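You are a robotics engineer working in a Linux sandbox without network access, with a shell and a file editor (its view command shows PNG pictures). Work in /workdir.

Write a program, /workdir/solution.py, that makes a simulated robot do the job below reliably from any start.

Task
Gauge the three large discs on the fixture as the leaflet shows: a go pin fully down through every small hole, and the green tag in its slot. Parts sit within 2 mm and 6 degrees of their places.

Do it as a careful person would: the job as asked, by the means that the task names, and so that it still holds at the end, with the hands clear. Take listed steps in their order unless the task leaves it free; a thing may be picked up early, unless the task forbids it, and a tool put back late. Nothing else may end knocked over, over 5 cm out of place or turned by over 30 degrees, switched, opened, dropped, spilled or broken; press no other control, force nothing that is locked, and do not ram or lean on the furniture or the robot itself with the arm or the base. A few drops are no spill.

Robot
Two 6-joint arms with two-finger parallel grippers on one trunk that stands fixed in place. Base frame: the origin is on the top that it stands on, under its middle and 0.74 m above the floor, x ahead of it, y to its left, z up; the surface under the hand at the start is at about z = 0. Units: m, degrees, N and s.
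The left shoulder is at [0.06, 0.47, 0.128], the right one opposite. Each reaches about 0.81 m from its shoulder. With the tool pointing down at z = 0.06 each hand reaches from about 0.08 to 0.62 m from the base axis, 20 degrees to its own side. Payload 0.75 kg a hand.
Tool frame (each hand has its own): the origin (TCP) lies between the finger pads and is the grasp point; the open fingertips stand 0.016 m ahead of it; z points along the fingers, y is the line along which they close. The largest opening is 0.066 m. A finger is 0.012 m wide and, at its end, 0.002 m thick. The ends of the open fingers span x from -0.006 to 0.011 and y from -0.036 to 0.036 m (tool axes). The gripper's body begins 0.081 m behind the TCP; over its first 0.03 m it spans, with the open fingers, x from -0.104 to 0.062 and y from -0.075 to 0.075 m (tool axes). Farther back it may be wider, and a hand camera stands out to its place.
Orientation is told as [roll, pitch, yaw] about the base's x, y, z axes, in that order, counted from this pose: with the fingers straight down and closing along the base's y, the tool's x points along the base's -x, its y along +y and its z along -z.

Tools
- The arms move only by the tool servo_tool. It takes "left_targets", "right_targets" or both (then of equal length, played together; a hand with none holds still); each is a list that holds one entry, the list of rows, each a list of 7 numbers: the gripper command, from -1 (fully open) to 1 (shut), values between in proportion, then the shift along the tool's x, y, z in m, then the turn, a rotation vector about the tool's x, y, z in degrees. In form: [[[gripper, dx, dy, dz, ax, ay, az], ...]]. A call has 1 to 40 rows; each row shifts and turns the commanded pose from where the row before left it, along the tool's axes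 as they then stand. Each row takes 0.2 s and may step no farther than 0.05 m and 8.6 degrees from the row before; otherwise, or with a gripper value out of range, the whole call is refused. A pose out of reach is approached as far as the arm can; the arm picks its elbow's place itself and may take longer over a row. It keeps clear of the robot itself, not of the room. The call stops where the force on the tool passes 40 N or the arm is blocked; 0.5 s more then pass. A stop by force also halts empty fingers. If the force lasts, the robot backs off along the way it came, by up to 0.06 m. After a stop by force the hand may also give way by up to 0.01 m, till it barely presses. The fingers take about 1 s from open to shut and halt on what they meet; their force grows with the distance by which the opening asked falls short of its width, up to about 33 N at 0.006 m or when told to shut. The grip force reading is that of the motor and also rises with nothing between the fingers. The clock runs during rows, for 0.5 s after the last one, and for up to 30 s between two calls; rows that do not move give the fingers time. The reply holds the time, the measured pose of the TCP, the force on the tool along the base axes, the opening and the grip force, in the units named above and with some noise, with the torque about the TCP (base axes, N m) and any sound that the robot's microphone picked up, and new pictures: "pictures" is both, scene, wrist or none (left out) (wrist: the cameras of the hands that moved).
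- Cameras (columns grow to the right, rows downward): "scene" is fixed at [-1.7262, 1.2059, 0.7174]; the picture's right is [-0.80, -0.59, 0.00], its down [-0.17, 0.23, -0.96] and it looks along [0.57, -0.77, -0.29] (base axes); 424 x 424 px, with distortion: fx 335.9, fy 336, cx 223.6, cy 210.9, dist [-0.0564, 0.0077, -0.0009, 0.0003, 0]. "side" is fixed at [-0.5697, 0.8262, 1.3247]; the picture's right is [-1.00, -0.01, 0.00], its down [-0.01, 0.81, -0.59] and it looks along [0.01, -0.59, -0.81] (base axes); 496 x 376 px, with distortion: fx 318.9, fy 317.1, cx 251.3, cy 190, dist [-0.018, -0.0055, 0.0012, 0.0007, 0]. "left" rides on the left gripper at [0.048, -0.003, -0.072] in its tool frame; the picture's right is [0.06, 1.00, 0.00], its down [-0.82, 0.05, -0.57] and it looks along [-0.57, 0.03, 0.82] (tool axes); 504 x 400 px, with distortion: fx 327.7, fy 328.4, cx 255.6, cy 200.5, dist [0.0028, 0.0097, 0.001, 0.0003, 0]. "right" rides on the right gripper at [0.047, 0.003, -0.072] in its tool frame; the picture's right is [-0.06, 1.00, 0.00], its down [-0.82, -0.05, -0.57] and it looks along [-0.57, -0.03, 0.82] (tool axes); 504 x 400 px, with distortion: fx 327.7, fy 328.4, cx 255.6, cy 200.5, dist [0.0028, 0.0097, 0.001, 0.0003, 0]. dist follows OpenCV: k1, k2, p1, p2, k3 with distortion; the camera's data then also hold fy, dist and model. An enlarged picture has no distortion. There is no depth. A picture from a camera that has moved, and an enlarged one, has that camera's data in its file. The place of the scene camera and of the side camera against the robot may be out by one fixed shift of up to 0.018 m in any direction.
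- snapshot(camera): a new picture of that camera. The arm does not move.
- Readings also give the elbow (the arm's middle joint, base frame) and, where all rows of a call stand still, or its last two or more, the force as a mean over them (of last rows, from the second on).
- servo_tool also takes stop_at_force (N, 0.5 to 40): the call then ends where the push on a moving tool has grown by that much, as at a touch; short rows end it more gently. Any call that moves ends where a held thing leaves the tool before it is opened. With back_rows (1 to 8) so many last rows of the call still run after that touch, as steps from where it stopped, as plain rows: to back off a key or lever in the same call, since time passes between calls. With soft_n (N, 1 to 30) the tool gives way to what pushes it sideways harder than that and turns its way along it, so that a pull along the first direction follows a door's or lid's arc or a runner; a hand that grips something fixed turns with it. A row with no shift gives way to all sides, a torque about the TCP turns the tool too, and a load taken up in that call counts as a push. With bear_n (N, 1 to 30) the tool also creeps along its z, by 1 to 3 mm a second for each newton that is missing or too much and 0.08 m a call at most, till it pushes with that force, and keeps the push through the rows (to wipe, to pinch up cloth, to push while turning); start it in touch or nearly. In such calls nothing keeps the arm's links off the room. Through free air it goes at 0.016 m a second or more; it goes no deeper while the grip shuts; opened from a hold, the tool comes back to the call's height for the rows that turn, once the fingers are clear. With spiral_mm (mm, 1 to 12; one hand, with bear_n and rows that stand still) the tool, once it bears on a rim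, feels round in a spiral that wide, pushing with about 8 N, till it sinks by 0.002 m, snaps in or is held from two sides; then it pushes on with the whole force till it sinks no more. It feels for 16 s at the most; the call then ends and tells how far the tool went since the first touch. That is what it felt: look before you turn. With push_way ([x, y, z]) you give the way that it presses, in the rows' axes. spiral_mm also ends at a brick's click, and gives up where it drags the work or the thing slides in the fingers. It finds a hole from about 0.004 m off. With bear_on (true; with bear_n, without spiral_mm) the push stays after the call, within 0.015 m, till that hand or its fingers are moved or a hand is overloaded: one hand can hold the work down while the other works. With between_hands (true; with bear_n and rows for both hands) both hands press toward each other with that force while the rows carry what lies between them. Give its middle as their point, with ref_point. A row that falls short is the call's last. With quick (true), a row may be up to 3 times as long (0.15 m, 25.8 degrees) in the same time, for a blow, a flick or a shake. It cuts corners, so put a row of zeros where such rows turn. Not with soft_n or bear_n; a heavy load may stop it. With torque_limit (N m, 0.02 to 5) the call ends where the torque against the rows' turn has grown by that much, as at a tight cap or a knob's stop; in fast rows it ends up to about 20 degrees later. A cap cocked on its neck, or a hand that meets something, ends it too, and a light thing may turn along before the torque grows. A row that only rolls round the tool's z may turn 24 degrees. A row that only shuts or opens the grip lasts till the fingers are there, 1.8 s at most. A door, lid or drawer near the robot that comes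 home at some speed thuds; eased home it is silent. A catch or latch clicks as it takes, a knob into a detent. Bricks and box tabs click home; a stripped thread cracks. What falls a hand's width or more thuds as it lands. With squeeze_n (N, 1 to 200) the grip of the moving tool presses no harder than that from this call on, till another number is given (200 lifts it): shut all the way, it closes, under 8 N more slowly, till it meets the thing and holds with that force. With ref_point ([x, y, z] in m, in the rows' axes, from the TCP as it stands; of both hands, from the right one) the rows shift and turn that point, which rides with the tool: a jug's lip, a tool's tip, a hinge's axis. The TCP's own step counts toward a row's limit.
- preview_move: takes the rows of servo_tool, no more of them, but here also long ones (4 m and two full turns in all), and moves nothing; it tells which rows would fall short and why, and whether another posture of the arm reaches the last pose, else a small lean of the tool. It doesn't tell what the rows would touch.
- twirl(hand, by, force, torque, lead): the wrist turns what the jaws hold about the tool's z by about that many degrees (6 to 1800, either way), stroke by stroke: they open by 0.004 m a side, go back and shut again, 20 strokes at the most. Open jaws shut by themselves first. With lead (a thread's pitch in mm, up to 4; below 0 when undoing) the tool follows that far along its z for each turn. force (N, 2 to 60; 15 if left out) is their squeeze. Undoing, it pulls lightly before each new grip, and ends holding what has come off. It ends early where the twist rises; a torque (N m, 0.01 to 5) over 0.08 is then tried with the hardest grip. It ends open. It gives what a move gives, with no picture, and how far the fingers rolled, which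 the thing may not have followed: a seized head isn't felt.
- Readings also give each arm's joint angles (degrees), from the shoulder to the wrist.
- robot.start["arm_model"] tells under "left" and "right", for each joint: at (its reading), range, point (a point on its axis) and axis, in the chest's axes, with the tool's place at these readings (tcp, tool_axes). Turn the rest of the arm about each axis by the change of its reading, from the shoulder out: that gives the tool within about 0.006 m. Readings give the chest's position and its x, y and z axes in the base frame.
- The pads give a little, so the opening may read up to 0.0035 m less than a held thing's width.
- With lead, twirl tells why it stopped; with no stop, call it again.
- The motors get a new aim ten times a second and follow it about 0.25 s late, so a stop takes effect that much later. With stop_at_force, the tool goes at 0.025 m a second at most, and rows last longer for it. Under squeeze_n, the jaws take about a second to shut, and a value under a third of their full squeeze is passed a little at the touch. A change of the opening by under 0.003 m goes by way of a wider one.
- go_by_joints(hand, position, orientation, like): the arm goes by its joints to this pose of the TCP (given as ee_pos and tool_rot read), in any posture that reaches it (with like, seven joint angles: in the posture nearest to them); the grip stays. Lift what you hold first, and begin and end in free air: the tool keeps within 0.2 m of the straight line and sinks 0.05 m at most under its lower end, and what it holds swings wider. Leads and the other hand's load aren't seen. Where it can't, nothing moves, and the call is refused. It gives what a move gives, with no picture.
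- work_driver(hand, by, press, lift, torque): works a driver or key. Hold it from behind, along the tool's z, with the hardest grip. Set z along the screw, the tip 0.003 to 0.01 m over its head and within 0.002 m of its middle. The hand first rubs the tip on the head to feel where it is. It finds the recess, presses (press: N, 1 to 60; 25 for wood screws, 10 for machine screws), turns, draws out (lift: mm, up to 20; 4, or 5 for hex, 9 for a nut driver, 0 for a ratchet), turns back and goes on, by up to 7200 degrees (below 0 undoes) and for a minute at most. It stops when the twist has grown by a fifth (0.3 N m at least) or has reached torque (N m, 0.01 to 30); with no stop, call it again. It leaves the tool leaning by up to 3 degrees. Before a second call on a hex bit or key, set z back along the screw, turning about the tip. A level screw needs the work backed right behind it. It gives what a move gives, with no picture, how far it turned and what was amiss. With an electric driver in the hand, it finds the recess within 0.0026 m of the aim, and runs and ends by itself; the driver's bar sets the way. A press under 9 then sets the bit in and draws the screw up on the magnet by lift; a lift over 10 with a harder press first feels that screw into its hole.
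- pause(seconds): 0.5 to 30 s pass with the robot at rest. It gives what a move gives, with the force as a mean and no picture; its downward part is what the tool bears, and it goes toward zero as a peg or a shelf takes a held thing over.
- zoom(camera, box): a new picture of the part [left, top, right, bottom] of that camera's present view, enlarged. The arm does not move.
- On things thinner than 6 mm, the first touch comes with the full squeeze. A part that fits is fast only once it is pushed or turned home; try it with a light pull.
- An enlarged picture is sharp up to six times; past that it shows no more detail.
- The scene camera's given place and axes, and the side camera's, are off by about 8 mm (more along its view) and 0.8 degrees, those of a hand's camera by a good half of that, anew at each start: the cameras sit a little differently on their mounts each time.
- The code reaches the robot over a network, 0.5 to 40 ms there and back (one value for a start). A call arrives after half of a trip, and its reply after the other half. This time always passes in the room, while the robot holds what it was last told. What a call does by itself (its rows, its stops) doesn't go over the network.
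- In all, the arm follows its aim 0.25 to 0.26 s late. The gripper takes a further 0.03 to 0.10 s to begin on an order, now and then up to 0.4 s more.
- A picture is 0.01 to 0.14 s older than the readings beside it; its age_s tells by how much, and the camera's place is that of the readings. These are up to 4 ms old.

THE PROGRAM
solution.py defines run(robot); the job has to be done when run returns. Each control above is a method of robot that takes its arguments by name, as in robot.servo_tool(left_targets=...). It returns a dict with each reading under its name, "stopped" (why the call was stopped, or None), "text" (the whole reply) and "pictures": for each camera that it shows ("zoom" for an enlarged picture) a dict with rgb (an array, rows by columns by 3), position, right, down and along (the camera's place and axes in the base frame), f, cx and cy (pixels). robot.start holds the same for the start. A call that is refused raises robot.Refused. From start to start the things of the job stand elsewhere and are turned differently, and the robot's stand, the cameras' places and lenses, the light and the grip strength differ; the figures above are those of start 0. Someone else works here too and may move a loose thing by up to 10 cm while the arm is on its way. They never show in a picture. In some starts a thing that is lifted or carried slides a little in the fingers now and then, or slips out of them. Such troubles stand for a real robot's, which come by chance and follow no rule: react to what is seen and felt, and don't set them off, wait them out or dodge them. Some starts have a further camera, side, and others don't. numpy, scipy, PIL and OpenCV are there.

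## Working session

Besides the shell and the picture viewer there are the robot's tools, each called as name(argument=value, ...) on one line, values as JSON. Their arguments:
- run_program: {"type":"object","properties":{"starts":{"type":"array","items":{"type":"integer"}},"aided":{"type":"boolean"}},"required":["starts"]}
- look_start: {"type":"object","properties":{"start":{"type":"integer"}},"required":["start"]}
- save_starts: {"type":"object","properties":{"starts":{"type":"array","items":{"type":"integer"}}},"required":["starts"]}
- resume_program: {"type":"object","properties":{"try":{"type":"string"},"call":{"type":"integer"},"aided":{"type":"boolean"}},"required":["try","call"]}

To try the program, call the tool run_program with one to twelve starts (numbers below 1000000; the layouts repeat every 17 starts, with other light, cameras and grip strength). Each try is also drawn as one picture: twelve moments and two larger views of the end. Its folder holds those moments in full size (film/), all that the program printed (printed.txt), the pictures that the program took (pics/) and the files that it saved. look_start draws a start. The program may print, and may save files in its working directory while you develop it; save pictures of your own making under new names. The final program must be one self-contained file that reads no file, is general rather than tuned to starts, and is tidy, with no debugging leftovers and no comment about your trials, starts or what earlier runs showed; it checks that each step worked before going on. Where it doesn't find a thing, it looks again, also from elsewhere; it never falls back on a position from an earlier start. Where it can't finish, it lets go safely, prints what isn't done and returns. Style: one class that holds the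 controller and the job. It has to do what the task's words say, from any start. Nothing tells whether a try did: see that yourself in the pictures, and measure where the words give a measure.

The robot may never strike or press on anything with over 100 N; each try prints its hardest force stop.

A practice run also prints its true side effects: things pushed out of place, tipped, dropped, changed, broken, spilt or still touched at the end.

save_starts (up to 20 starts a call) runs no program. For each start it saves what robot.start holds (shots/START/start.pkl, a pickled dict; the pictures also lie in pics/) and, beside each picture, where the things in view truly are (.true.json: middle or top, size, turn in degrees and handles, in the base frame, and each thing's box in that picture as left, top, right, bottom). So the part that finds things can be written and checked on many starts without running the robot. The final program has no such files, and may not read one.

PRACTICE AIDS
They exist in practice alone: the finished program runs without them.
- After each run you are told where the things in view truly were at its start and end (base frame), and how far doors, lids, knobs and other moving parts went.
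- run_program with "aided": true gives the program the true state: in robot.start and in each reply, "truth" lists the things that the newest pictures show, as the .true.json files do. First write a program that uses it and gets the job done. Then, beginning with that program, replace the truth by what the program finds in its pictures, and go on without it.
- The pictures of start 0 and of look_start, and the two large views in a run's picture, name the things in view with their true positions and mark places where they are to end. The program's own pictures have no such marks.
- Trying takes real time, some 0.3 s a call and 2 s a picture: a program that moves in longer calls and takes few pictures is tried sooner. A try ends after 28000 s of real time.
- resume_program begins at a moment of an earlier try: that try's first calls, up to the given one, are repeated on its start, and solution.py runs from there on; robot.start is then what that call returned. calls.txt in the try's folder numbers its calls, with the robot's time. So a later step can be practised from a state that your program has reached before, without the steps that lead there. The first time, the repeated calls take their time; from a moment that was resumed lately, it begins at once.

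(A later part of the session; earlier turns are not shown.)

View /workdir/m50_ev.png

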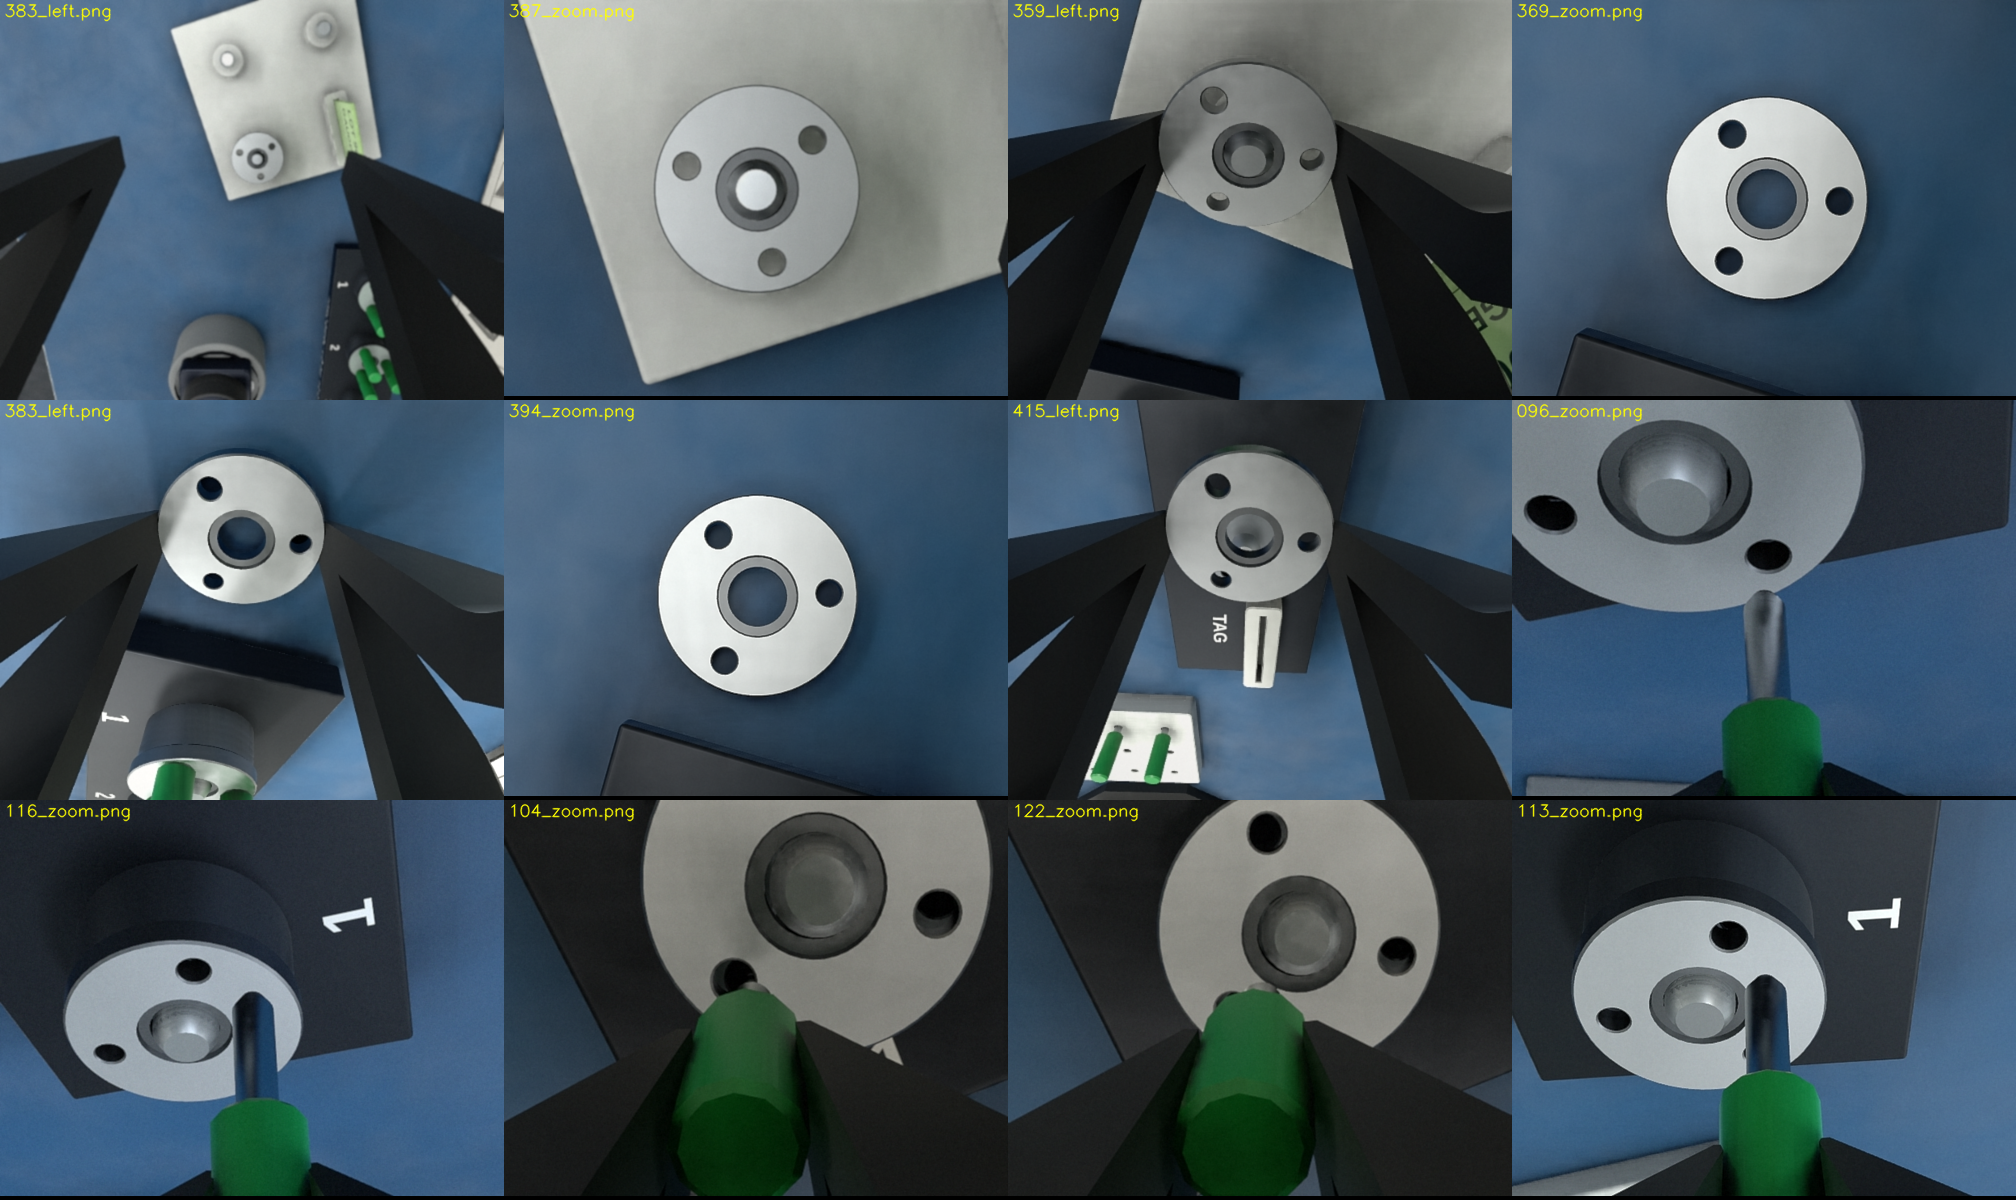

